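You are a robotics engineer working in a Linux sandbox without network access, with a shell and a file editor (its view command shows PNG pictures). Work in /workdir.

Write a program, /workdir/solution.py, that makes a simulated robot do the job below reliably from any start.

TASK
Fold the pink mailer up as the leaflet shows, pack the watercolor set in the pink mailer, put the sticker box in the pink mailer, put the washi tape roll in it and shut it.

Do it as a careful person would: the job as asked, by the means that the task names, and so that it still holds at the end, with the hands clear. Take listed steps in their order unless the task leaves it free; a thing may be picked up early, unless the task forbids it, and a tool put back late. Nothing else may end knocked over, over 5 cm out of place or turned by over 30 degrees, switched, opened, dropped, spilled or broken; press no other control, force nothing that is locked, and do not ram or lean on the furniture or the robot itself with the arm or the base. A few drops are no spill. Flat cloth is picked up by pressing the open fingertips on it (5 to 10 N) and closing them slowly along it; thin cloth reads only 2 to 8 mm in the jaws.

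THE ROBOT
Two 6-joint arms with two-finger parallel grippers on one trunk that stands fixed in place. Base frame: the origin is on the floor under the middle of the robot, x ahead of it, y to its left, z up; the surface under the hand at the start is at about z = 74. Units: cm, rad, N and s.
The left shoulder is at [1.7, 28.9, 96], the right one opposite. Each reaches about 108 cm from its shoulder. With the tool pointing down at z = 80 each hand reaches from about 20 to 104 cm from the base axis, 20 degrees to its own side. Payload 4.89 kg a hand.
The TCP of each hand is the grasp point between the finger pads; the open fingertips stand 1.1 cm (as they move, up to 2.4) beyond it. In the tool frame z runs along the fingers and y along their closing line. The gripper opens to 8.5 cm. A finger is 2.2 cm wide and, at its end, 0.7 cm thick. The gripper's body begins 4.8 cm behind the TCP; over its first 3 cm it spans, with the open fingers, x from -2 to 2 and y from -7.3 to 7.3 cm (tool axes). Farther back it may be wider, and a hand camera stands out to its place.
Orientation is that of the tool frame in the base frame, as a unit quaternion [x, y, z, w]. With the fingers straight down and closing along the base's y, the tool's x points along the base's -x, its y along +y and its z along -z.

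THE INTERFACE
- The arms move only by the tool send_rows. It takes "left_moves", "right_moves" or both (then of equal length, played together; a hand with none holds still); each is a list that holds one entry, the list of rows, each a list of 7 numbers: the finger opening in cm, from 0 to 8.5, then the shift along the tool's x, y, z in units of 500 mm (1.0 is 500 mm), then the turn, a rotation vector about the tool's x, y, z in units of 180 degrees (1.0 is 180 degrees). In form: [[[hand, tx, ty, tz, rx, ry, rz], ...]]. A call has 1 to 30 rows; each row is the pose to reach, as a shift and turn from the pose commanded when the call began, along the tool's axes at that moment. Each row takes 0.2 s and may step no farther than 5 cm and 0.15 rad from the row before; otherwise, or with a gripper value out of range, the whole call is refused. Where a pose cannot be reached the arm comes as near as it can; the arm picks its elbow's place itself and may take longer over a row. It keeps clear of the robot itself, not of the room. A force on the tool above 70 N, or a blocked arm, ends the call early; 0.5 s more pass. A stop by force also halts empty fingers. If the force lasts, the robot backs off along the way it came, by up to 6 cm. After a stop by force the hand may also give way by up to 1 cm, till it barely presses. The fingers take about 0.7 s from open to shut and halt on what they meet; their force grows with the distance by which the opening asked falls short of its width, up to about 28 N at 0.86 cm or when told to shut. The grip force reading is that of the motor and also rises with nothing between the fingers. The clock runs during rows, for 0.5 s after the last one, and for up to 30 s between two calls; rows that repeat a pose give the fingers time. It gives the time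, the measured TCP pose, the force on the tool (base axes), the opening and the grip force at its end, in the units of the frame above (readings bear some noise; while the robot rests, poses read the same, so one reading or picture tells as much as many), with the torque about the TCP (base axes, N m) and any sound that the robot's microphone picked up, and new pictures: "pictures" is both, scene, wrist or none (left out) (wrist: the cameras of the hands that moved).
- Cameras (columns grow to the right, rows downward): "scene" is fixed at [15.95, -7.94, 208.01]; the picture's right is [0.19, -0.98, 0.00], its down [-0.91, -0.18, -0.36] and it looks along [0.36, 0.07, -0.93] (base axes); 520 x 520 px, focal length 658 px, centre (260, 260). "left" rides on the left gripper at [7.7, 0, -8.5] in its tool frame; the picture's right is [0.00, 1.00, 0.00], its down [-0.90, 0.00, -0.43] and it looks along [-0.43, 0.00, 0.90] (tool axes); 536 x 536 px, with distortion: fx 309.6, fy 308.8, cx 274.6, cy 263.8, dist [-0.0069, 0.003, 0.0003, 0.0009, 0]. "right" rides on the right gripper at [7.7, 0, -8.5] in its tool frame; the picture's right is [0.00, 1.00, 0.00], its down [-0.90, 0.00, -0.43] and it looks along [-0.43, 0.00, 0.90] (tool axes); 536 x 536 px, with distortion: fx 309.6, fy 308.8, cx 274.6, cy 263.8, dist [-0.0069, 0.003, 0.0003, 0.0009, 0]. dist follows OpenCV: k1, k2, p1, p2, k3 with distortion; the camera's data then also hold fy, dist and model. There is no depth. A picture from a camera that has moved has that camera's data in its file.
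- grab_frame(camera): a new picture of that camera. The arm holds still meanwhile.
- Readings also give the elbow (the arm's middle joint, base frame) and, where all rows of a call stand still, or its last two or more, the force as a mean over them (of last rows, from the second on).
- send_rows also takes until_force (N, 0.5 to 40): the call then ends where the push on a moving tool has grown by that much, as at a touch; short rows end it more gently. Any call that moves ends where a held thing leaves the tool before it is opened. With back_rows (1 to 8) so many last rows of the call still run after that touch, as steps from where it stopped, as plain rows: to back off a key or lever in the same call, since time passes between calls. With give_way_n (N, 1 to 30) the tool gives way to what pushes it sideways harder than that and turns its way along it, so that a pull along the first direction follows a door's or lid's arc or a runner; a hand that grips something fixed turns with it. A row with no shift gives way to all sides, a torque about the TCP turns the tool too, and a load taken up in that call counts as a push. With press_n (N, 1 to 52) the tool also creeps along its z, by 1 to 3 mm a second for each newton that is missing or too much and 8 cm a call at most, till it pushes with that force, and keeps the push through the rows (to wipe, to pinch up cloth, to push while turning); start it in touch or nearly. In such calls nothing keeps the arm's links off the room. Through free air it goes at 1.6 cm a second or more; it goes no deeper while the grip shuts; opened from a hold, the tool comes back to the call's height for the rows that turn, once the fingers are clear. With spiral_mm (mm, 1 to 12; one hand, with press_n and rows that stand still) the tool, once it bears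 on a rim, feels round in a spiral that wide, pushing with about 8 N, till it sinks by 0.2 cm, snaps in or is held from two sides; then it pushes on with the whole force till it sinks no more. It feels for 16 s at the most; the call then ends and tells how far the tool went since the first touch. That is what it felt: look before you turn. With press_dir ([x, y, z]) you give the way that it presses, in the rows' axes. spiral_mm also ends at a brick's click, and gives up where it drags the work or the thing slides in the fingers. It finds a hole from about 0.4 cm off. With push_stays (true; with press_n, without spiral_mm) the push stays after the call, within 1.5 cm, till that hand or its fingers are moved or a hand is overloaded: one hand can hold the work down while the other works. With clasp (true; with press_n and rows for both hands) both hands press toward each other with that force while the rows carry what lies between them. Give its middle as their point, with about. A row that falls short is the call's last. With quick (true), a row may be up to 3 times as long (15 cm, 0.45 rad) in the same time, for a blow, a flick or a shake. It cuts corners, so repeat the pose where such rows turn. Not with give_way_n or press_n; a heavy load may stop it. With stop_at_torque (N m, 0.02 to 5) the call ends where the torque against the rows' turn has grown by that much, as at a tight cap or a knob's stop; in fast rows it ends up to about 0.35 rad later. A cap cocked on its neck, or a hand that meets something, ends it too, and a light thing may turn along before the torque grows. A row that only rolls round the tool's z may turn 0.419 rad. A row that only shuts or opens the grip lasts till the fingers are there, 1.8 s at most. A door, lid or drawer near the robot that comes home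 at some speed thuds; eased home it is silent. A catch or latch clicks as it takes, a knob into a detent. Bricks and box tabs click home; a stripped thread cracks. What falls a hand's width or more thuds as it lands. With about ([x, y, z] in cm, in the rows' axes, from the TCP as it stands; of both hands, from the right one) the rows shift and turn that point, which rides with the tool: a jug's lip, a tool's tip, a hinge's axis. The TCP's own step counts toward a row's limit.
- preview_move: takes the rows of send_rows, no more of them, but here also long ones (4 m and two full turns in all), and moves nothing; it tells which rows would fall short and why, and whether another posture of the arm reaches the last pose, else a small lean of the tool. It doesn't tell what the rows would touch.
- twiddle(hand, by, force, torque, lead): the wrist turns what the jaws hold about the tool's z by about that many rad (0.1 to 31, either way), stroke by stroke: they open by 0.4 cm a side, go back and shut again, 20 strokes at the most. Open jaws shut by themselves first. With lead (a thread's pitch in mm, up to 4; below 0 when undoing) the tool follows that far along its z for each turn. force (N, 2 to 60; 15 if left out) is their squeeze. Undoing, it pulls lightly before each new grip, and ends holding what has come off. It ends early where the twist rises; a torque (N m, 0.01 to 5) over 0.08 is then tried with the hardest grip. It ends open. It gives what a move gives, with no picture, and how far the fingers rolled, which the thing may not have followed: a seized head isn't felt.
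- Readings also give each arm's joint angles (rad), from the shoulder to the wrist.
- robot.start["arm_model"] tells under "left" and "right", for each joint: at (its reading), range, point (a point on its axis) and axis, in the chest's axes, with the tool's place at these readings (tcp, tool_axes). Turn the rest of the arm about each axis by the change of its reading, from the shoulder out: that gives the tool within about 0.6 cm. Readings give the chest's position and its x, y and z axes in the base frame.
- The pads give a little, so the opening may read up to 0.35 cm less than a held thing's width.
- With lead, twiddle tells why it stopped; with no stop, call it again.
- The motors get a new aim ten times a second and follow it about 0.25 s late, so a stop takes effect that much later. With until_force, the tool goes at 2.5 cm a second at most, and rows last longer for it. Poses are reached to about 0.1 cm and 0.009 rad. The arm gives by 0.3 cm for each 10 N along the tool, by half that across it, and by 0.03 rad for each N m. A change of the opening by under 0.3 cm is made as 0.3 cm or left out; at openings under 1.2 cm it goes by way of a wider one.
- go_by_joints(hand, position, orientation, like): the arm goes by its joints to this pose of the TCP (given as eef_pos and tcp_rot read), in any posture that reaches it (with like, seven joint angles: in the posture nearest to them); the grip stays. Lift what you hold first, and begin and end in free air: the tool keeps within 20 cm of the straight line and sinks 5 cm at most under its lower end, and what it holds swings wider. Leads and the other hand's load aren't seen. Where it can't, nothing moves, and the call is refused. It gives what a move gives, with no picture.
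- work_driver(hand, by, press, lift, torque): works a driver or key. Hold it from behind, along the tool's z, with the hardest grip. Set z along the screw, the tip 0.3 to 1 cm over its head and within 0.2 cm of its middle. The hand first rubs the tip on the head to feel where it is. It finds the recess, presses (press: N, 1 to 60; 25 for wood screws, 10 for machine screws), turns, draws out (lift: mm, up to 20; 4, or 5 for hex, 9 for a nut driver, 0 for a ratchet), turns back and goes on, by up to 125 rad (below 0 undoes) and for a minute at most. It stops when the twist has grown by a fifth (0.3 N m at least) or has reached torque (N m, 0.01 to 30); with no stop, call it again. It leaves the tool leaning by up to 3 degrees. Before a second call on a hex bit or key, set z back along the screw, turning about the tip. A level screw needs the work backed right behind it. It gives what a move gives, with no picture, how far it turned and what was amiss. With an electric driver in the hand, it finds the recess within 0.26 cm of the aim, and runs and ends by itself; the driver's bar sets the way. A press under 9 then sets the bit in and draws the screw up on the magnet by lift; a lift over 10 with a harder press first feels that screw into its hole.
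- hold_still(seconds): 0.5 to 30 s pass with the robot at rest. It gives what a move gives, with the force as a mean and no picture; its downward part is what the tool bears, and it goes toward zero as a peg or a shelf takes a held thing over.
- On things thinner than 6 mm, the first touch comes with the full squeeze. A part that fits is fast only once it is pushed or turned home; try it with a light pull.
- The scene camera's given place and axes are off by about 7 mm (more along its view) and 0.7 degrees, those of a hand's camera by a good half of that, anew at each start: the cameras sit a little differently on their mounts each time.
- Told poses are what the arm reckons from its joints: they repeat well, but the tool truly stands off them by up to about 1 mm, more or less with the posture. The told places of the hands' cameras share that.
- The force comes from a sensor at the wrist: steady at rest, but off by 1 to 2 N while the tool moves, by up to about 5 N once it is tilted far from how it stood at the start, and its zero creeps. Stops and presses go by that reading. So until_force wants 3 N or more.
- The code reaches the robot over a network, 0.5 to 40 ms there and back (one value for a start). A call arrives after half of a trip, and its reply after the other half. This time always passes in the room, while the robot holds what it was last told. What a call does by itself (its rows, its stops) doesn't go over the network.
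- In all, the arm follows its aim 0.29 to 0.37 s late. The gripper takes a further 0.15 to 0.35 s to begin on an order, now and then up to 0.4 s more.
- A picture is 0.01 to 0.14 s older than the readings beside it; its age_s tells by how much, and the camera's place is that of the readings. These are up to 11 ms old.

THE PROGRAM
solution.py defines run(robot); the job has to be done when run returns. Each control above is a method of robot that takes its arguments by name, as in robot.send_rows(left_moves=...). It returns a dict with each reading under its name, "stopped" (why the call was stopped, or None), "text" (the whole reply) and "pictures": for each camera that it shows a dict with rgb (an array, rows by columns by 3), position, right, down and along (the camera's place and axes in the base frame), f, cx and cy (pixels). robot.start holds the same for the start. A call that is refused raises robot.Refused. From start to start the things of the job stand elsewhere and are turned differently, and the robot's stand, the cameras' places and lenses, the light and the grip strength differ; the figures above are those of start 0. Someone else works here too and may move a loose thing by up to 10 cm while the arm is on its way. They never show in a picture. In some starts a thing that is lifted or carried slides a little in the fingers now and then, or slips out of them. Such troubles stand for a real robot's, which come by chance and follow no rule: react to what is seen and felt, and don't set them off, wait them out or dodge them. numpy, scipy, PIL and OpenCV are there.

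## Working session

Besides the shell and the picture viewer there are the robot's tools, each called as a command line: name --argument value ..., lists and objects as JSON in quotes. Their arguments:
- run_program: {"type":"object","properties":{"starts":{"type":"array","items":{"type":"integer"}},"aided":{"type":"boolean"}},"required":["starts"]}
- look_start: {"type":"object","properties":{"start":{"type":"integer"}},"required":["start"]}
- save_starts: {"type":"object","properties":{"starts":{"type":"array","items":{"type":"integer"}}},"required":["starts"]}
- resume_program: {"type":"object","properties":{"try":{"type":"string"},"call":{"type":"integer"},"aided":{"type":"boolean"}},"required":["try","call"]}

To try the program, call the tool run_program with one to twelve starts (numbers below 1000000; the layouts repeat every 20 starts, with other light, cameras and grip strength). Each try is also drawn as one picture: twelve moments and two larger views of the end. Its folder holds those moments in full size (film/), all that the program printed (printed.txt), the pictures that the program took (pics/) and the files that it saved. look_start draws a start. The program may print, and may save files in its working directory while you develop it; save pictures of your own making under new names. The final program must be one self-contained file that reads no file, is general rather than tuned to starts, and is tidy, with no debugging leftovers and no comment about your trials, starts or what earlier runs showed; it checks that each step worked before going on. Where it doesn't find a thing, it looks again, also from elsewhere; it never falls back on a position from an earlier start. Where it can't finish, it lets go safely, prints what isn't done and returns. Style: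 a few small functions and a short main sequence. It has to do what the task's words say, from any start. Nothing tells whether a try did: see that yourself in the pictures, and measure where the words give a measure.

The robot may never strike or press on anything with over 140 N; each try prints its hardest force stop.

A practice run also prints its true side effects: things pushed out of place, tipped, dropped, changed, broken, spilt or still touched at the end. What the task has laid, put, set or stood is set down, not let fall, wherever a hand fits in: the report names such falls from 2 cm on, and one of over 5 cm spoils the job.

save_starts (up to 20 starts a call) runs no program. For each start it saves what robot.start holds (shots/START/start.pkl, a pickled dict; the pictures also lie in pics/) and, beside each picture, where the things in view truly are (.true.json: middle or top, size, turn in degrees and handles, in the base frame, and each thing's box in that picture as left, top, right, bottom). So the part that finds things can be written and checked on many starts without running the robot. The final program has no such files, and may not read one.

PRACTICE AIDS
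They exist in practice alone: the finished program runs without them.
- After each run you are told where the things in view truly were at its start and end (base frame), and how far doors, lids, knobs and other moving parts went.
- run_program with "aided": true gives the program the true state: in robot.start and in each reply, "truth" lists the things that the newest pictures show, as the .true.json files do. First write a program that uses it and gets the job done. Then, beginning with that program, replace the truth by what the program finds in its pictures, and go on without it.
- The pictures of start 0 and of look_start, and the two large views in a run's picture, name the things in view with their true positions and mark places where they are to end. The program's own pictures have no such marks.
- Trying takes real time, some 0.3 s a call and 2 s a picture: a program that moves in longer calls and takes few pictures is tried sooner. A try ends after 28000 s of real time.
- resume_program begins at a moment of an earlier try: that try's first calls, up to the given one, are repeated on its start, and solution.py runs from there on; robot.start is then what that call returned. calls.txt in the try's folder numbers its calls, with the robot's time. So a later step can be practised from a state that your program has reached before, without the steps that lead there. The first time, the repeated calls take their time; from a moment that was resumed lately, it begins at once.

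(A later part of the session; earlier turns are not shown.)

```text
truly, parts that move: pink mailer front wall turns from 90 (shut) to 0 (open) degrees: 0 at the start, -0.6 to 146.9 on the way, 89.4 at the end; pink mailer left front ear turns from 90 (shut) to 0 (open) degrees: -0 at the start, -27.9 to 160.2 on the way, 89.5 at the end; pink mailer right front ear turns from 90 (shut) to 0 (open) degrees: -0 at the start, -27.9 to 163.6 on the way, 89.5 at the end; pink mailer right lid wing turns from 90 (shut) to 0 (open) degrees: 0 at the start, 0 to 154.8 on the way, 89.4 at the end; pink mailer tuck flap turns from 90 (shut) to 0 (open) degrees: -0 at the start, -0 to 121.5 on the way, 88.1 at the end; pink mailer lid turns from 90 (shut) to 0 (open) degrees: -0 at the start, -38.5 to 91.5 on the way, 91.5 at the end; pink mailer right back ear turns from 90 (shut) to 0 (open) degrees: 0 at the start, -15.4 to 156.4 on the way, 89.5 at the end; pink mailer back wall turns from 90 (shut) to 0 (open) degrees: -0 at the start, -0.5 to 144.6 on the way, 90.9 at the end

start 1006: the program ran to its end; ended at 773 s after 331 calls; force stops 0; side effects: none; picture: runs/056_start1006/film.png
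truly, at the start (base frame, cm): pink mailer middle [59.2, -10.8, 74.1], turned 134.0 degrees; watercolor set middle [70.1, 12.2, 74.8], turned 26.0 degrees; pink mailer inside top [58.9, -11.1, 74.3], turned 134.0 degrees; sticker box middle [80.5, -39.0, 74.8], turned -121.0 degrees; washi tape roll middle [49.5, -51.4, 74.8], turned -149.0 degrees; pink mailer right front ear middle [57.8, 3.2, 74.1], turned to -0.0 degrees (shut 90.0, open 0.0); pink mailer right wall top middle [48.3, 0.4, 74.1], turned to 0.0 degrees (shut 90.0, open 0.0); pink mailer right inner wall middle [45.8, 2.9, 74.1], turned to 0.0 degrees (shut 90.0, open 0.0); pink mailer right outer wall middle [50.8, -2.2, 74.1], turned to -0.0 degrees (shut 90.0, open 0.0); pink mailer left lid wing middle [53.6, -30.4, 74.1], turned to 0.0 degrees (shut 90.0, open 0.0); pink mailer front wall middle [65.6, -4.6, 74.1], turned to 0.0 degrees (shut 90.0, open 0.0); cup lid middle [56.2, 29.0, 75.1], turned 90.0 degrees; pink mailer left back ear middle [60.6, -24.8, 74.1], turned to 0.0 degrees (shut 90.0, open 0.0); pink mailer right back ear middle [45.2, -9.1, 74.1], turned to 0.0 degrees (shut 90.0, open 0.0); cup lid middle [48.0, 29.0, 75.1], turned 90.0 degrees; cup lid middle [64.4, 29.0, 75.1], turned 90.0 degrees
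truly, at the end (base frame, cm): pink mailer middle [54.0, 1.0, 74.1], turned -89.0 degrees; watercolor set middle [56.9, 1.1, 75.1], turned 91.0 degrees; pink mailer inside top [54.4, 1.0, 74.3], turned -89.0 degrees; pink mailer right wall top middle [54.2, -7.5, 80.6], turned to 91.9 degrees (shut 90.0, open 0.0); pink mailer left wall top middle [53.8, 9.5, 80.7], turned to 87.5 degrees (shut 90.0, open 0.0); cup lid middle [56.2, 29.0, 75.1], turned 90.0 degrees; cup lid middle [48.0, 29.0, 75.1], turned 90.0 degrees; poaching cup middle [56.2, 37.5, 75.8], turned -90.0 degrees; cup lid middle [64.4, 29.0, 75.1], turned 90.0 degrees; pink mailer right outer wall middle [54.2, -7.8, 77.4], turned to 89.6 degrees (shut 90.0, open 0.0); pink mailer left outer wall middle [53.8, 9.9, 77.4], turned to 89.6 degrees (shut 90.0, open 0.0); poaching cup middle [48.0, 37.5, 75.8], turned -90.0 degrees; pink mailer right lid wing middle [54.3, -6.7, 78.0], turned to 90.1 degrees (shut 90.0, open 0.0); pink mailer left lid wing middle [54.0, 8.8, 78.0], turned to 89.1 degrees (shut 90.0, open 0.0); pink mailer right inner wall middle [54.1, -7.1, 77.4], turned to 87.5 degrees (shut 90.0, open 0.0); pink mailer right front ear middle [51.0, -7.5, 77.3], turned to 89.5 degrees (shut 90.0, open 0.0)
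truly, parts that move: pink mailer right front ear turns from 90 (shut) to 0 (open) degrees: -0 at the start, -27.9 to 159 on the way, 89.5 at the end; pink mailer right wall top turns from 90 (shut) to 0 (open) degrees: 0 at the start, 0 to 99.2 on the way, 91.9 at the end; pink mailer right inner wall turns from 90 (shut) to 0 (open) degrees: 0 at the start, 0 to 103.9 on the way, 87.5 at the end; pink mailer right outer wall turns from 90 (shut) to 0 (open) degrees: -0 at the start, -0 to 90.4 on the way, 89.6 at the end; pink mailer left lid wing turns from 90 (shut) to 0 (open) degrees: 0 at the start, 0 to 154.4 on the way, 89.1 at the end; pink mailer front wall turns from 90 (shut) to 0 (open) degrees: 0 at the start, -0.6 to 147 on the way, 89.4 at the end; pink mailer left back ear turns from 90 (shut) to 0 (open) degrees: 0 at the start, -23.2 to 157.3 on the way, 89.5 at the end; pink mailer right back ear turns from 90 (shut) to 0 (open) degrees: 0 at the start, -15.7 to 160.2 on the way, 89.5 at the end

start 1009: the program ran to its end; ended at 679 s after 291 calls; force stops 0; side effects: none; picture: runs/056_start1009/film.png
truly, at the start (base frame, cm): pink mailer middle [68.9, -8.2, 74.1], turned -105.0 degrees; watercolor set middle [70.6, 19.9, 74.8], turned -17.0 degrees; pink mailer inside top [69.3, -8.3, 74.3], turned -105.0 degrees; sticker box middle [75.4, -45.4, 74.8], turned -168.0 degrees; washi tape roll middle [64.5, -47.8, 74.8], turned -145.0 degrees; pink mailer left front ear middle [63.3, 4.7, 74.1], turned to -0.0 degrees (shut 90.0, open 0.0); cup lid middle [58.0, 29.0, 75.1], turned 90.0 degrees; pink mailer front wall middle [60.3, -5.9, 74.1], turned to 0.0 degrees (shut 90.0, open 0.0); pink mailer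 left wall top middle [72.9, 7.0, 74.1], turned to 0.0 degrees (shut 90.0, open 0.0); pink mailer left inner wall middle [73.8, 10.4, 74.1], turned to 0.0 degrees (shut 90.0, open 0.0); pink mailer left outer wall middle [72.0, 3.5, 74.1], turned to -0.0 degrees (shut 90.0, open 0.0); cup lid middle [66.2, 29.0, 75.1], turned 90.0 degrees; poaching cup middle [58.0, 37.5, 75.8], turned -90.0 degrees; pink mailer right inner wall middle [64.0, -26.7, 74.1], turned to 0.0 degrees (shut 90.0, open 0.0); cup lid middle [74.4, 29.0, 75.1], turned 90.0 degrees; poaching cup middle [66.2, 37.5, 75.8], turned -90.0 degrees
truly, at the end (base frame, cm): pink mailer middle [58.0, -6.1, 74.1], turned -90.0 degrees; watercolor set middle [60.9, -6.1, 75.1], turned -90.0 degrees; pink mailer inside top [58.4, -6.1, 74.3], turned -90.0 degrees; pink mailer left wall top middle [58.0, 2.4, 80.6], turned to 92.9 degrees (shut 90.0, open 0.0); pink mailer right wall top middle [58.0, -14.6, 80.7], turned to 87.9 degrees (shut 90.0, open 0.0); cup lid middle [58.0, 29.0, 75.1], turned 90.0 degrees; pink mailer left outer wall middle [58.0, 2.7, 77.4], turned to 89.6 degrees (shut 90.0, open 0.0); pink mailer right outer wall middle [58.0, -15.0, 77.4], turned to 89.6 degrees (shut 90.0, open 0.0); pink mailer left lid wing middle [58.1, 1.6, 78.0], turned to 90.4 degrees (shut 90.0, open 0.0); pink mailer right lid wing middle [58.1, -13.8, 78.0], turned to 89.6 degrees (shut 90.0, open 0.0); pink mailer left inner wall middle [58.0, 2.0, 77.4], turned to 86.5 degrees (shut 90.0, open 0.0); pink mailer left front ear middle [54.8, 2.4, 77.3], turned to 89.5 degrees (shut 90.0, open 0.0); pink mailer right inner wall middle [58.0, -14.3, 77.5], turned to 91.5 degrees (shut 90.0, open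 0.0); cup lid middle [66.2, 29.0, 75.1], turned 90.0 degrees; pink mailer right front ear middle [54.8, -14.6, 77.3], turned to 89.5 degrees (shut 90.0, open 0.0); poaching cup middle [58.0, 37.5, 75.8], turned -90.0 degrees
truly, parts that move: pink mailer left front ear turns from 90 (shut) to 0 (open) degrees: -0 at the start, -26.5 to 162.7 on the way, 89.5 at the end; pink mailer front wall turns from 90 (shut) to 0 (open) degrees: 0 at the start, -0.8 to 146 on the way, 89.4 at the end; pink mailer left wall top turns from 90 (shut) to 0 (open) degrees: 0 at the start, 0 to 94.2 on the way, 92.9 at the end; pink mailer left inner wall turns from 90 (shut) to 0 (open) degrees: 0 at the start, 0 to 110.9 on the way, 86.5 at the end; pink mailer left outer wall turns from 90 (shut) to 0 (open) degrees: -0 at the start, -0 to 90.5 on the way, 89.6 at the end; pink mailer right inner wall turns from 90 (shut) to 0 (open) degrees: 0 at the start, 0 to 110 on the way, 91.5 at the end; pink mailer right wall top turns from 90 (shut) to 0 (open) degrees: 0 at the start, 0 to 98.8 on the way, 87.9 at the end; pink mailer right back ear turns from 90 (shut) to 0 (open) degrees: 0 at the start, -15.3 to 157.4 on the way, 89.5 at the end

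start 1010: the program ran to its end; ended at 747 s after 335 calls; force stops 0; side effects: none; picture: runs/056_start1010/film.png
truly, at the start (base frame, cm): pink mailer middle [64.2, 3.0, 74.1], turned -81.0 degrees; watercolor set middle [59.2, 29.4, 74.8], turned 79.0 degrees; pink mailer inside top [64.6, 3.1, 74.3], turned -81.0 degrees; sticker box middle [84.2, -23.5, 74.8], turned -35.0 degrees; washi tape roll middle [76.8, -34.5, 74.8], turned -128.0 degrees; pink mailer left inner wall middle [61.3, 22.0, 74.1], turned to 0.0 degrees (shut 90.0, open 0.0); pink mailer left wall top middle [61.9, 18.5, 74.1], turned to 0.0 degrees (shut 90.0, open 0.0); pink mailer left outer wall middle [62.4, 15.0, 74.1], turned to -0.0 degrees (shut 90.0, open 0.0); pink mailer right inner wall middle [67.1, -16.0, 74.1], turned to 0.0 degrees (shut 90.0, open 0.0); pink mailer left front ear middle [53.9, 12.6, 74.1], turned to -0.0 degrees (shut 90.0, open 0.0); pink mailer right wall top middle [66.6, -12.5, 74.1], turned to 0.0 degrees (shut 90.0, open 0.0); pink mailer left back ear middle [71.2, 15.2, 74.1], turned to 0.0 degrees (shut 90.0, open 0.0); pink mailer right front ear middle [57.2, -9.2, 74.1], turned to -0.0 degrees (shut 90.0, open 0.0); cup lid middle [58.0, 44.0, 75.1], turned 90.0 degrees; cup lid middle [66.2, 44.0, 75.1], turned 90.0 degrees; pink mailer right outer wall middle [66.0, -9.0, 74.1], turned to -0.0 degrees (shut 90.0, open 0.0)
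truly, at the end (base frame, cm): pink mailer middle [58.2, 2.1, 74.1], turned -91.0 degrees; watercolor set middle [61.1, 2.2, 75.1], turned 89.0 degrees; pink mailer inside top [58.6, 2.1, 74.3], turned -91.0 degrees; pink mailer left wall top middle [58.2, 10.7, 80.7], turned to 87.4 degrees (shut 90.0, open 0.0); pink mailer right wall top middle [58.1, -6.4, 80.7], turned to 89.2 degrees (shut 90.0, open 0.0); pink mailer left outer wall middle [58.2, 11.0, 77.4], turned to 89.6 degrees (shut 90.0, open 0.0); pink mailer right outer wall middle [58.1, -6.7, 77.4], turned to 89.6 degrees (shut 90.0, open 0.0); pink mailer right lid wing middle [58.2, -5.6, 78.0], turned to 89.1 degrees (shut 90.0, open 0.0); pink mailer left lid wing middle [58.4, 9.8, 78.0], turned to 92.2 degrees (shut 90.0, open 0.0); pink mailer left inner wall middle [58.2, 10.3, 77.5], turned to 92.0 degrees (shut 90.0, open 0.0); pink mailer right inner wall middle [58.1, -6.0, 77.5], turned to 90.2 degrees (shut 90.0, open 0.0); pink mailer left front ear middle [55.1, 10.7, 77.3], turned to 89.5 degrees (shut 90.0, open 0.0); cup lid middle [58.0, 44.0, 75.1], turned 90.0 degrees; pink mailer lid middle [58.2, 2.1, 80.4], turned to 91.4 degrees (shut 90.0, open 0.0); pink mailer back wall middle [63.8, 2.1, 77.4], turned to 90.9 degrees (shut 90.0, open 0.0); pink mailer front wall middle [52.5, 2.2, 77.4], turned to 89.4 degrees (shut 90.0, open 0.0)
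truly, parts that move: pink mailer left inner wall turns from 90 (shut) to 0 (open) degrees: 0 at the start, 0 to 110 on the way, 92 at the end; pink mailer left wall top turns from 90 (shut) to 0 (open) degrees: 0 at the start, 0 to 88.6 on the way, 87.4 at the end; pink mailer left outer wall turns from 90 (shut) to 0 (open) degrees: -0 at the start, -0 to 90.4 on the way, 89.6 at the end; pink mailer right inner wall turns from 90 (shut) to 0 (open) degrees: 0 at the start, 0 to 109.1 on the way, 90.2 at the end; pink mailer left front ear turns from 90 (shut) to 0 (open) degrees: -0 at the start, -27 to 158.7 on the way, 89.5 at the end; pink mailer right wall top turns from 90 (shut) to 0 (open) degrees: 0 at the start, 0 to 99.1 on the way, 89.2 at the end; pink mailer left back ear turns from 90 (shut) to 0 (open) degrees: 0 at the start, -22.9 to 158.1 on the way, 89.5 at the end; pink mailer right front ear turns from 90 (shut) to 0 (open) degrees: -0 at the start, -27 to 158.6 on the way, 89.5 at the end
trouble: the sticker box is not well in the hand

start 1015: the program ran to its end; ended at 755 s after 326 calls; force stops 0; side effects: none; picture: runs/056_start1015/film.png
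truly, at the start (base frame, cm): pink mailer middle [61.7, -9.4, 74.1], turned 61.0 degrees; watercolor set middle [56.9, 21.4, 74.8], turned -118.0 degrees; pink mailer inside top [61.4, -9.2, 74.3], turned 61.0 degrees; sticker box middle [74.6, -34.4, 74.8], turned -120.0 degrees; washi tape roll middle [56.0, -36.9, 74.8], turned 115.0 degrees; pink mailer left inner wall middle [52.4, -26.2, 74.1], turned to 0.0 degrees (shut 90.0, open 0.0); pink mailer left front ear middle [64.0, -23.2, 74.1], turned to -0.0 degrees (shut 90.0, open 0.0); pink mailer left wall top middle [54.1, -23.1, 74.1], turned to 0.0 degrees (shut 90.0, open 0.0); pink mailer right lid wing middle [51.1, 8.0, 74.1], turned to 0.0 degrees (shut 90.0, open 0.0); pink mailer left outer wall middle [55.8, -20.0, 74.1], turned to -0.0 degrees (shut 90.0, open 0.0); pink mailer right back ear middle [59.4, 4.5, 74.1], turned to 0.0 degrees (shut 90.0, open 0.0); pink mailer lid middle [46.3, -0.8, 74.1], turned to -0.0 degrees (shut 90.0, open 0.0); pink mailer right wall top middle [69.3, 4.4, 74.1], turned to 0.0 degrees (shut 90.0, open 0.0); pink mailer right outer wall middle [67.6, 1.2, 74.1], turned to -0.0 degrees (shut 90.0, open 0.0); pink mailer right inner wall middle [71.0, 7.4, 74.1], turned to 0.0 degrees (shut 90.0, open 0.0); pink mailer back wall middle [53.9, -5.1, 74.1], turned to -0.0 degrees (shut 90.0, open 0.0)
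truly, at the end (base frame, cm): pink mailer middle [54.4, -2.5, 74.1], turned -91.0 degrees; watercolor set middle [57.4, -2.5, 75.1], turned -91.0 degrees; pink mailer inside top [54.8, -2.5, 74.3], turned -91.0 degrees; pink mailer left wall top middle [54.6, 6.0, 80.7], turned to 89.9 degrees (shut 90.0, open 0.0); pink mailer right wall top middle [54.2, -11.0, 80.7], turned to 87.4 degrees (shut 90.0, open 0.0); pink mailer left outer wall middle [54.6, 6.4, 77.4], turned to 89.6 degrees (shut 90.0, open 0.0); cup lid middle [56.2, 34.0, 75.1], turned 90.0 degrees; pink mailer right outer wall middle [54.2, -11.3, 77.4], turned to 89.6 degrees (shut 90.0, open 0.0); pink mailer left lid wing middle [54.7, 5.2, 78.0], turned to 89.6 degrees (shut 90.0, open 0.0); pink mailer right lid wing middle [54.4, -10.2, 78.0], turned to 89.1 degrees (shut 90.0, open 0.0); pink mailer left inner wall middle [54.6, 5.6, 77.5], turned to 89.4 degrees (shut 90.0, open 0.0); pink mailer left front ear middle [51.4, 6.1, 77.3], turned to 89.5 degrees (shut 90.0, open 0.0); pink mailer right inner wall middle [54.2, -10.6, 77.5], turned to 91.9 degrees (shut 90.0, open 0.0); pink mailer right front ear middle [51.1, -10.9, 77.3], turned to 89.5 degrees (shut 90.0, open 0.0); cup lid middle [48.0, 34.0, 75.1], turned 90.0 degrees; cup lid middle [64.4, 34.0, 75.1], turned 90.0 degrees
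truly, parts that move: pink mailer left inner wall turns from 90 (shut) to 0 (open) degrees: 0 at the start, 0 to 115.7 on the way, 89.4 at the end; pink mailer left front ear turns from 90 (shut) to 0 (open) degrees: -0 at the start, -27.5 to 161.8 on the way, 89.5 at the end; pink mailer left wall top turns from 90 (shut) to 0 (open) degrees: 0 at the start, 0 to 91 on the way, 89.9 at the end; pink mailer right lid wing turns from 90 (shut) to 0 (open) degrees: 0 at the start, 0 to 154 on the way, 89.1 at the end; pink mailer left outer wall turns from 90 (shut) to 0 (open) degrees: -0 at the start, -0 to 90.5 on the way, 89.6 at the end; pink mailer right back ear turns from 90 (shut) to 0 (open) degrees: 0 at the start, -14.5 to 155.7 on the way, 89.5 at the end; pink mailer lid turns from 90 (shut) to 0 (open) degrees: -0 at the start, -38.2 to 91.5 on the way, 91.5 at the end; pink mailer right wall top turns from 90 (shut) to 0 (open) degrees: 0 at the start, 0 to 99.2 on the way, 87.4 at the end

start 1017: the program ran to its end; ended at 674 s after 289 calls; force stops 0; side effects: none; picture: runs/056_start1017/film.png
truly, at the start (base frame, cm): pink mailer middle [58.0, 2.8, 74.1], turned -40.0 degrees; watercolor set middle [56.1, 35.1, 74.8], turned -8.0 degrees; pink mailer inside top [58.2, 3.1, 74.3], turned -40.0 degrees; sticker box middle [51.4, -25.4, 74.8], turned 105.0 degrees; washi tape roll middle [60.5, -26.4, 74.8], turned -161.0 degrees; pink mailer left back ear middle [55.2, 16.6, 74.1], turned to 0.0 degrees (shut 90.0, open 0.0); pink mailer left outer wall middle [48.7, 10.6, 74.1], turned to -0.0 degrees (shut 90.0, open 0.0); pink mailer left wall top middle [46.0, 12.9, 74.1], turned to 0.0 degrees (shut 90.0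, open 0.0); pink mailer left lid wing middle [61.6, 22.8, 74.1], turned to 0.0 degrees (shut 90.0, open 0.0); pink mailer left inner wall middle [43.3, 15.2, 74.1], turned to 0.0 degrees (shut 90.0, open 0.0); pink mailer right front ear middle [60.8, -11.0, 74.1], turned to -0.0 degrees (shut 90.0, open 0.0); pink mailer back wall middle [63.7, 9.6, 74.1], turned to -0.0 degrees (shut 90.0, open 0.0); pink mailer lid middle [69.3, 16.3, 74.1], turned to -0.0 degrees (shut 90.0, open 0.0); pink mailer left front ear middle [43.9, 3.2, 74.1], turned to -0.0 degrees (shut 90.0, open 0.0); pink mailer front wall middle [52.3, -4.0, 74.1], turned to 0.0 degrees (shut 90.0, open 0.0); pink mailer tuck flap middle [74.7, 22.7, 74.1], turned to -0.0 degrees (shut 90.0, open 0.0)
truly, at the end (base frame, cm): pink mailer middle [54.2, 4.3, 74.1], turned -90.0 degrees; watercolor set middle [57.1, 4.3, 75.1], turned -90.0 degrees; pink mailer inside top [54.6, 4.3, 74.3], turned -90.0 degrees; pink mailer left wall top middle [54.2, 12.8, 80.7], turned to 87.0 degrees (shut 90.0, open 0.0); pink mailer right wall top middle [54.2, -4.2, 80.7], turned to 87.9 degrees (shut 90.0, open 0.0); pink mailer left outer wall middle [54.2, 13.2, 77.4], turned to 89.6 degrees (shut 90.0, open 0.0); pink mailer left lid wing middle [54.3, 12.1, 78.0], turned to 89.1 degrees (shut 90.0, open 0.0); pink mailer right outer wall middle [54.2, -4.5, 77.4], turned to 89.6 degrees (shut 90.0, open 0.0); pink mailer left inner wall middle [54.2, 12.5, 77.5], turned to 92.3 degrees (shut 90.0, open 0.0); pink mailer right lid wing middle [54.3, -3.4, 78.0], turned to 90.0 degrees (shut 90.0, open 0.0); pink mailer left front ear middle [51.0, 12.8, 77.3], turned to 89.5 degrees (shut 90.0, open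 0.0); pink mailer right inner wall middle [54.2, -3.8, 77.5], turned to 91.5 degrees (shut 90.0, open 0.0); pink mailer right front ear middle [51.0, -4.2, 77.3], turned to 89.5 degrees (shut 90.0, open 0.0); cup lid middle [56.2, 44.0, 75.1], turned 90.0 degrees; cup lid middle [48.0, 44.0, 75.1], turned 90.0 degrees; cup lid middle [64.4, 44.0, 75.1], turned 90.0 degrees
truly, parts that move: pink mailer left back ear turns from 90 (shut) to 0 (open) degrees: 0 at the start, -23.3 to 156.9 on the way, 89.5 at the end; pink mailer left outer wall turns from 90 (shut) to 0 (open) degrees: -0 at the start, -0 to 90.5 on the way, 89.6 at the end; pink mailer left wall top turns from 90 (shut) to 0 (open) degrees: 0 at the start, 0 to 88.2 on the way, 87 at the end; pink mailer left lid wing turns from 90 (shut) to 0 (open) degrees: 0 at the start, 0 to 153.7 on the way, 89.1 at the end; pink mailer left inner wall turns from 90 (shut) to 0 (open) degrees: 0 at the start, 0 to 111.1 on the way, 92.3 at the end; pink mailer right front ear turns from 90 (shut) to 0 (open) degrees: -0 at the start, -26.5 to 161.9 on the way, 89.5 at the end; pink mailer back wall turns from 90 (shut) to 0 (open) degrees: -0 at the start, -0.5 to 144.9 on the way, 90.9 at the end; pink mailer lid turns from 90 (shut) to 0 (open) degrees: -0 at the start, -39.2 to 91.5 on the way, 91.4 at the end

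start 1019: the program ran to its end; ended at 670 s after 294 calls; force stops 0; side effects: none; picture: runs/056_start1019/film.png
truly, at the start (base frame, cm): pink mailer middle [49.4, -9.3, 74.1], turned -88.0 degrees; watercolor set middle [46.8, 24.5, 74.8], turned -11.0 degrees; pink mailer inside top [49.8, -9.2, 74.3], turned -88.0 degrees; sticker box middle [50.3, -38.3, 74.8], turned -24.0 degrees; washi tape roll middle [67.7, -37.2, 74.8], turned -51.0 degrees; pink mailer left back ear middle [57.9, 2.0, 74.1], turned to 0.0 degrees (shut 90.0, open 0.0); pink mailer left wall top middle [49.0, 6.4, 74.1], turned to 0.0 degrees (shut 90.0, open 0.0); pink mailer left inner wall middle [48.9, 10.0, 74.1], turned to 0.0 degrees (shut 90.0, open 0.0); pink mailer left outer wall middle [49.1, 2.8, 74.1], turned to -0.0 degrees (shut 90.0, open 0.0); pink mailer right inner wall middle [49.9, -28.5, 74.1], turned to 0.0 degrees (shut 90.0, open 0.0); pink mailer left lid wing middle [66.8, 1.3, 74.1], turned to 0.0 degrees (shut 90.0, open 0.0); pink mailer right wall top middle [49.8, -24.9, 74.1], turned to 0.0 degrees (shut 90.0, open 0.0); pink mailer right back ear middle [58.5, -20.0, 74.1], turned to 0.0 degrees (shut 90.0, open 0.0); pink mailer left front ear middle [40.4, 1.5, 74.1], turned to -0.0 degrees (shut 90.0, open 0.0); pink mailer right outer wall middle [49.7, -21.3, 74.1], turned to -0.0 degrees (shut 90.0, open 0.0); pink mailer back wall middle [58.3, -9.0, 74.1], turned to -0.0 degrees (shut 90.0, open 0.0)
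truly, at the end (base frame, cm): pink mailer middle [54.3, -6.5, 74.1], turned -90.0 degrees; watercolor set middle [57.3, -6.4, 75.1], turned -90.0 degrees; pink mailer inside top [54.7, -6.5, 74.3], turned -90.0 degrees; pink mailer left wall top middle [54.3, 2.1, 80.6], turned to 92.8 degrees (shut 90.0, open 0.0); pink mailer right wall top middle [54.4, -15.0, 80.7], turned to 88.9 degrees (shut 90.0, open 0.0); pink mailer left outer wall middle [54.3, 2.4, 77.4], turned to 89.6 degrees (shut 90.0, open 0.0); pink mailer right outer wall middle [54.4, -15.3, 77.4], turned to 89.6 degrees (shut 90.0, open 0.0); pink mailer left lid wing middle [54.4, 1.2, 78.0], turned to 90.0 degrees (shut 90.0, open 0.0); pink mailer right lid wing middle [54.5, -14.2, 78.0], turned to 89.3 degrees (shut 90.0, open 0.0); pink mailer left inner wall middle [54.3, 1.7, 77.4], turned to 86.5 degrees (shut 90.0, open 0.0); pink mailer right inner wall middle [54.4, -14.6, 77.5], turned to 90.5 degrees (shut 90.0, open 0.0); cup lid middle [48.0, 34.0, 75.1], turned 90.0 degrees; pink mailer lid middle [54.4, -6.5, 80.4], turned to 91.4 degrees (shut 90.0, open 0.0); pink mailer back wall middle [59.9, -6.4, 77.4], turned to 90.9 degrees (shut 90.0, open 0.0); pink mailer tuck flap middle [49.0, -6.5, 77.3], turned to 88.2 degrees (shut 90.0, open 0.0); pink mailer front wall middle [48.7, -6.5, 77.4], turned to 89.4 degrees (shut 90.0, open 0.0)
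truly, parts that move: pink mailer left back ear turns from 90 (shut) to 0 (open) degrees: 0 at the start, -23.5 to 159.3 on the way, 89.5 at the end; pink mailer left wall top turns from 90 (shut) to 0 (open) degrees: 0 at the start, 0 to 94.1 on the way, 92.8 at the end; pink mailer left inner wall turns from 90 (shut) to 0 (open) degrees: 0 at the start, 0 to 110.6 on the way, 86.5 at the end; pink mailer left outer wall turns from 90 (shut) to 0 (open) degrees: -0 at the start, -0 to 90.4 on the way, 89.6 at the end; pink mailer right inner wall turns from 90 (shut) to 0 (open) degrees: 0 at the start, 0 to 109.7 on the way, 90.5 at the end; pink mailer left lid wing turns from 90 (shut) to 0 (open) degrees: 0 at the start, 0 to 155.8 on the way, 90 at the end; pink mailer right wall top turns from 90 (shut) to 0 (open) degrees: 0 at the start, 0 to 98.9 on the way, 88.9 at the end; pink mailer right back ear turns from 90 (shut) to 0 (open) degrees: 0 at the start, -15.6 to 159.1 on the way, 89.5 at the end
```

```bash
cd /workdir; ls runs/056_start1010/pics | grep png | tr '\n' ' '; echo; ls runs/056_start1010/film; cat dev/mont.py; cat runs/056_start*/printed.txt
```

```text
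000_left.png 000_right.png 000_scene.png 003_left.png 006_left.png 009_left.png 012_right.png 015_right.png 018_right.png 020_scene.png 023_right.png 028_left.png 030_left.png 037_left.png 049_right.png 053_left.png 054_right.png 066_right.png 087_right.png 102_right.png 120_right.png 139_right.png 167_right.png 194_right.png 203_right.png 208_left.png 210_left.png 216_left.png 220_left.png 230_right.png 233_right.png 238_right.png 240_right.png 246_right.png 261_right.png 265_right.png 267_right.png 273_right.png 279_right.png 288_right.png 291_right.png 299_right.png 303_right.png 305_right.png 311_right.png 316_right.png 325_right.png 338_right.png 351_right.png 366_right.png 383_right.png 
00_0s.png
01_25s.png
02_56s.png
03_84s.png
04_126s.png
05_167s.png
06_242s.png
07_302s.png
08_420s.png
09_520s.png
10_679s.png
11_747s.png
#!/usr/bin/env python3
import sys,cv2,numpy as np,os
out=sys.argv[1]; n=int(sys.argv[2]); sz=int(sys.argv[3]); L=[]
for f in sys.argv[4:]:
    im=cv2.imread(f); im=cv2.resize(im,(sz,sz),interpolation=cv2.INTER_AREA if sz<im.shape[0] else cv2.INTER_CUBIC); cv2.putText(im,os.path.basename(f)[:-4],(3,16),0,0.55,(0,255,0),2); L.append(im)
while len(L)%n: L.append(L[0]*0)
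cv2.imwrite(out,np.vstack([np.hstack(L[i:i+n]) for i in range(0,len(L),n)]))
trouble: the sticker box is not well in the hand
```

```bash
cd /workdir; python3 - <<'E'
import glob,cv2,numpy as np
L=[];E=[]
for d in sorted(glob.glob('runs/056_start*')):
    f=sorted(glob.glob(d+'/pics/*_right.png'))
    for lst,p in ((L,f[-5]),(E,f[-1])):
        im=cv2.imread(p)[90:450,90:450]; im=cv2.resize(im,(250,250),interpolation=cv2.INTER_AREA); cv2.putText(im,d[-4:],(3,16),0,0.55,(0,255,0),2); lst.append(im)
A=L+E
cv2.imwrite('v/ends056.png',np.vstack([np.hstack(A[i:i+6]) for i in range(0,24,6)]))
E
p=runs/056_start1010/pics; python3 dev/mont.py v/t1010.png 4 330 $p/238_right.png $p/240_right.png $p/246_right.png $p/261_right.png $p/265_right.png $p/267_right.png $p/273_right.png $p/279_right.png
```

```text
(no output)
```

View /workdir/v/ends056.png

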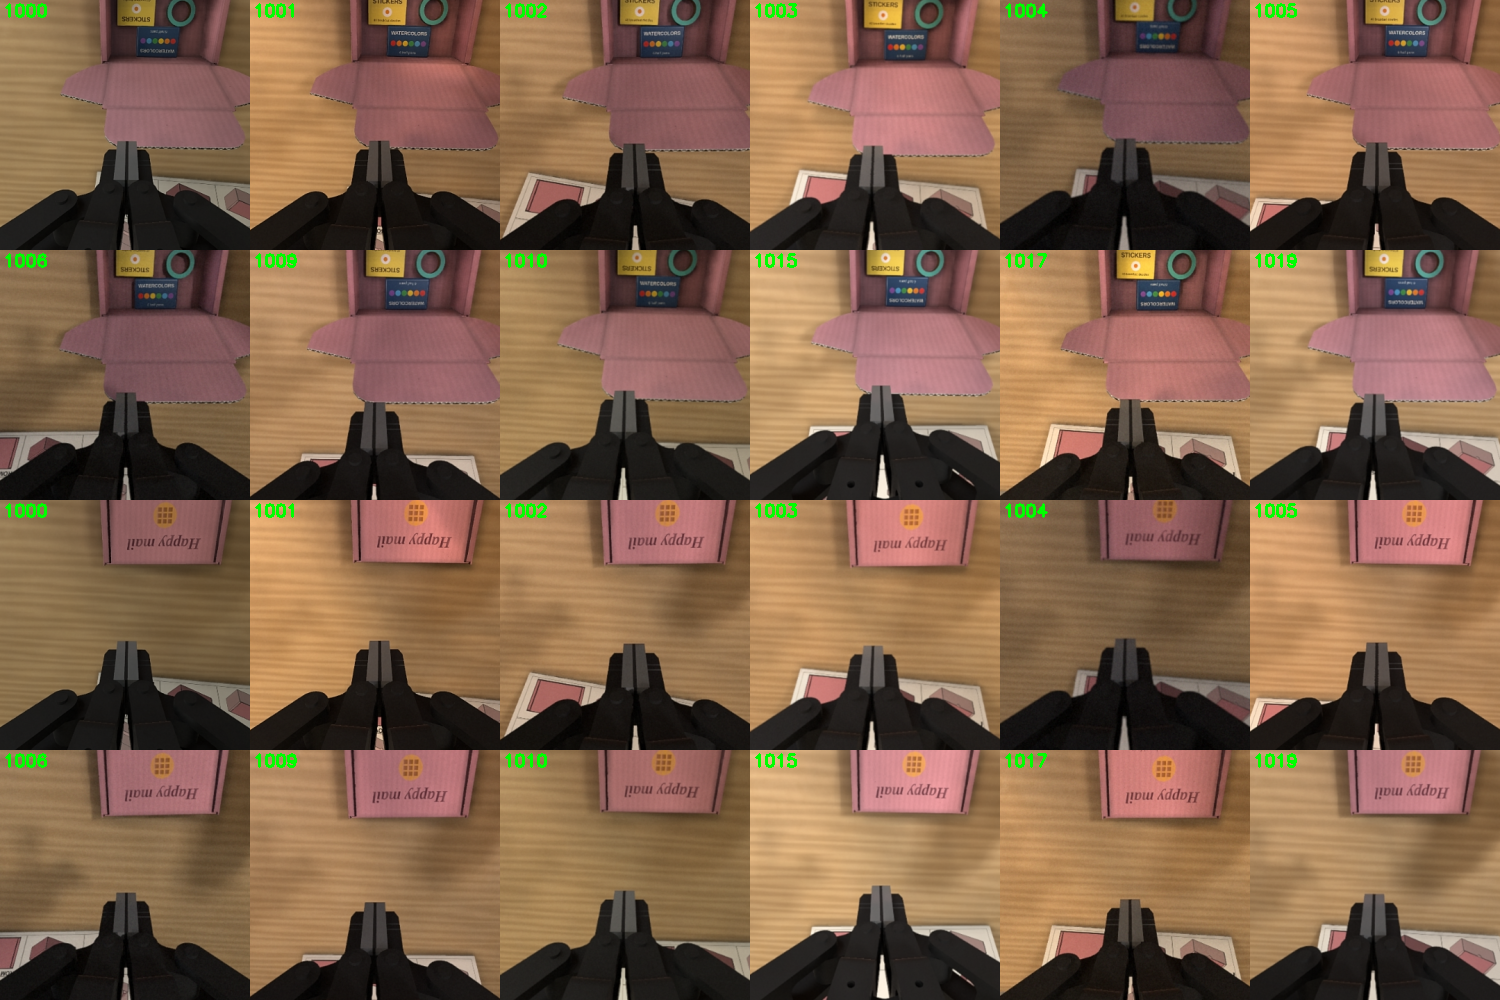

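View /workdir/v/t1010.png

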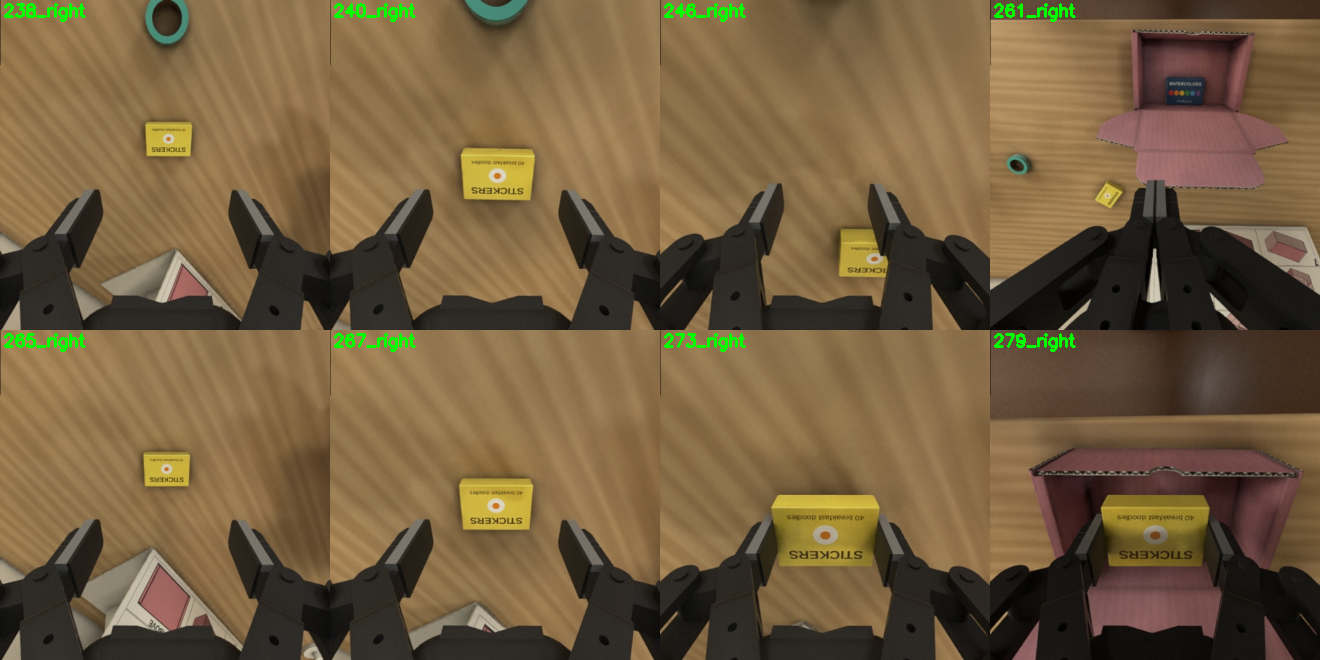

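```bash
cd /workdir; cmp solution.py dev/sol056.py && echo same; grep -nE "^(import|from) " solution.py; grep -nE "truth|pickle|open\(" solution.py; grep -n "print(" solution.py
```

```text
same
10:import re
11:from contextlib import suppress
13:import cv2
14:import numpy as np
15:from scipy.optimize import least_squares
16:from scipy.spatial.transform import Rotation
669:        print("trouble:", trouble)
1248:            print(f"Gave up, as {trouble}. Not done:", ", ".join(list(steps)[number:]))
```

View /workdir/runs/056_start1006/film.png

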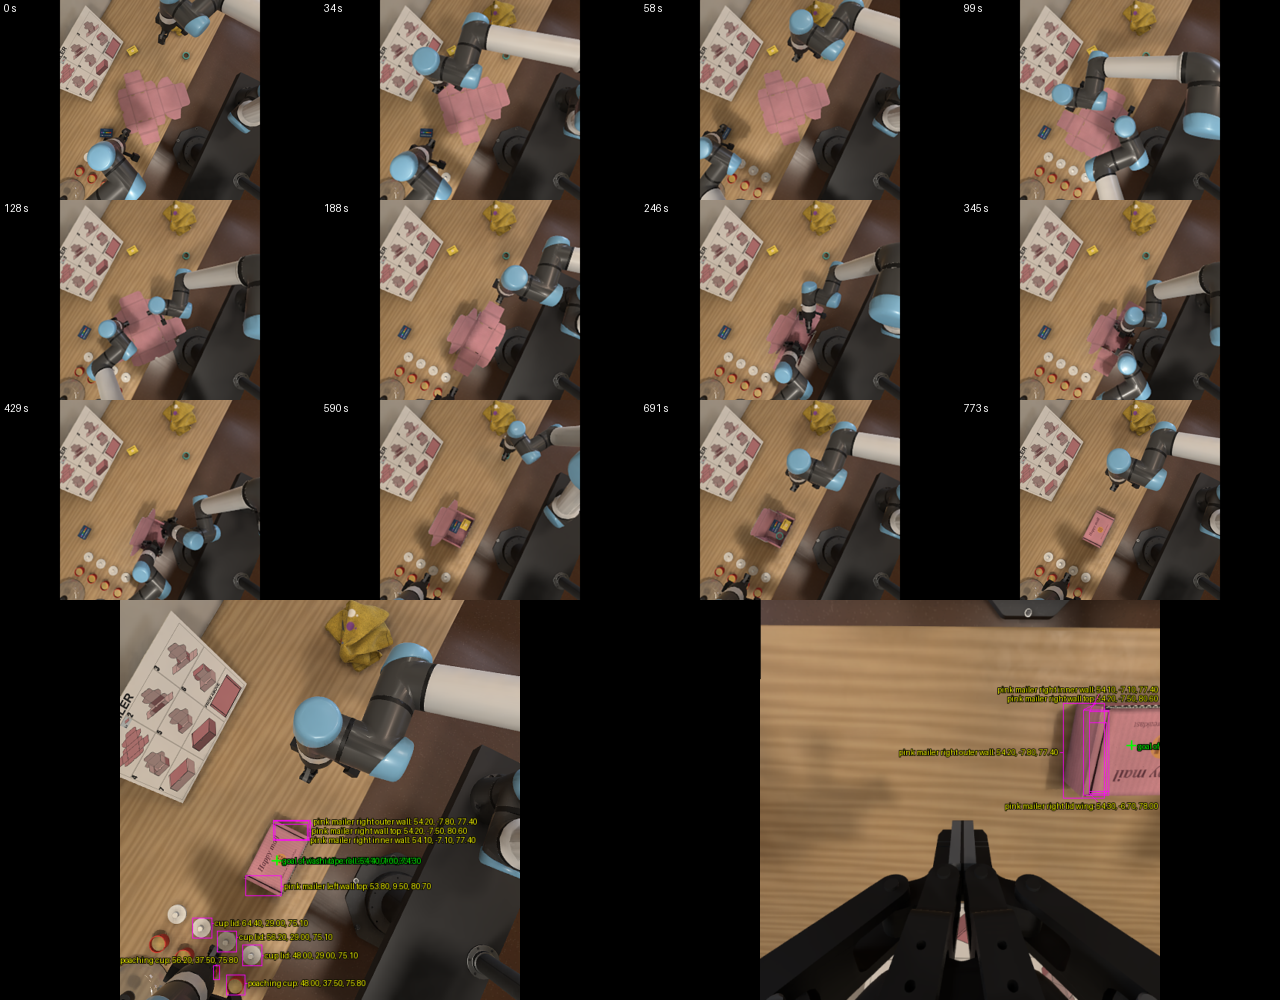

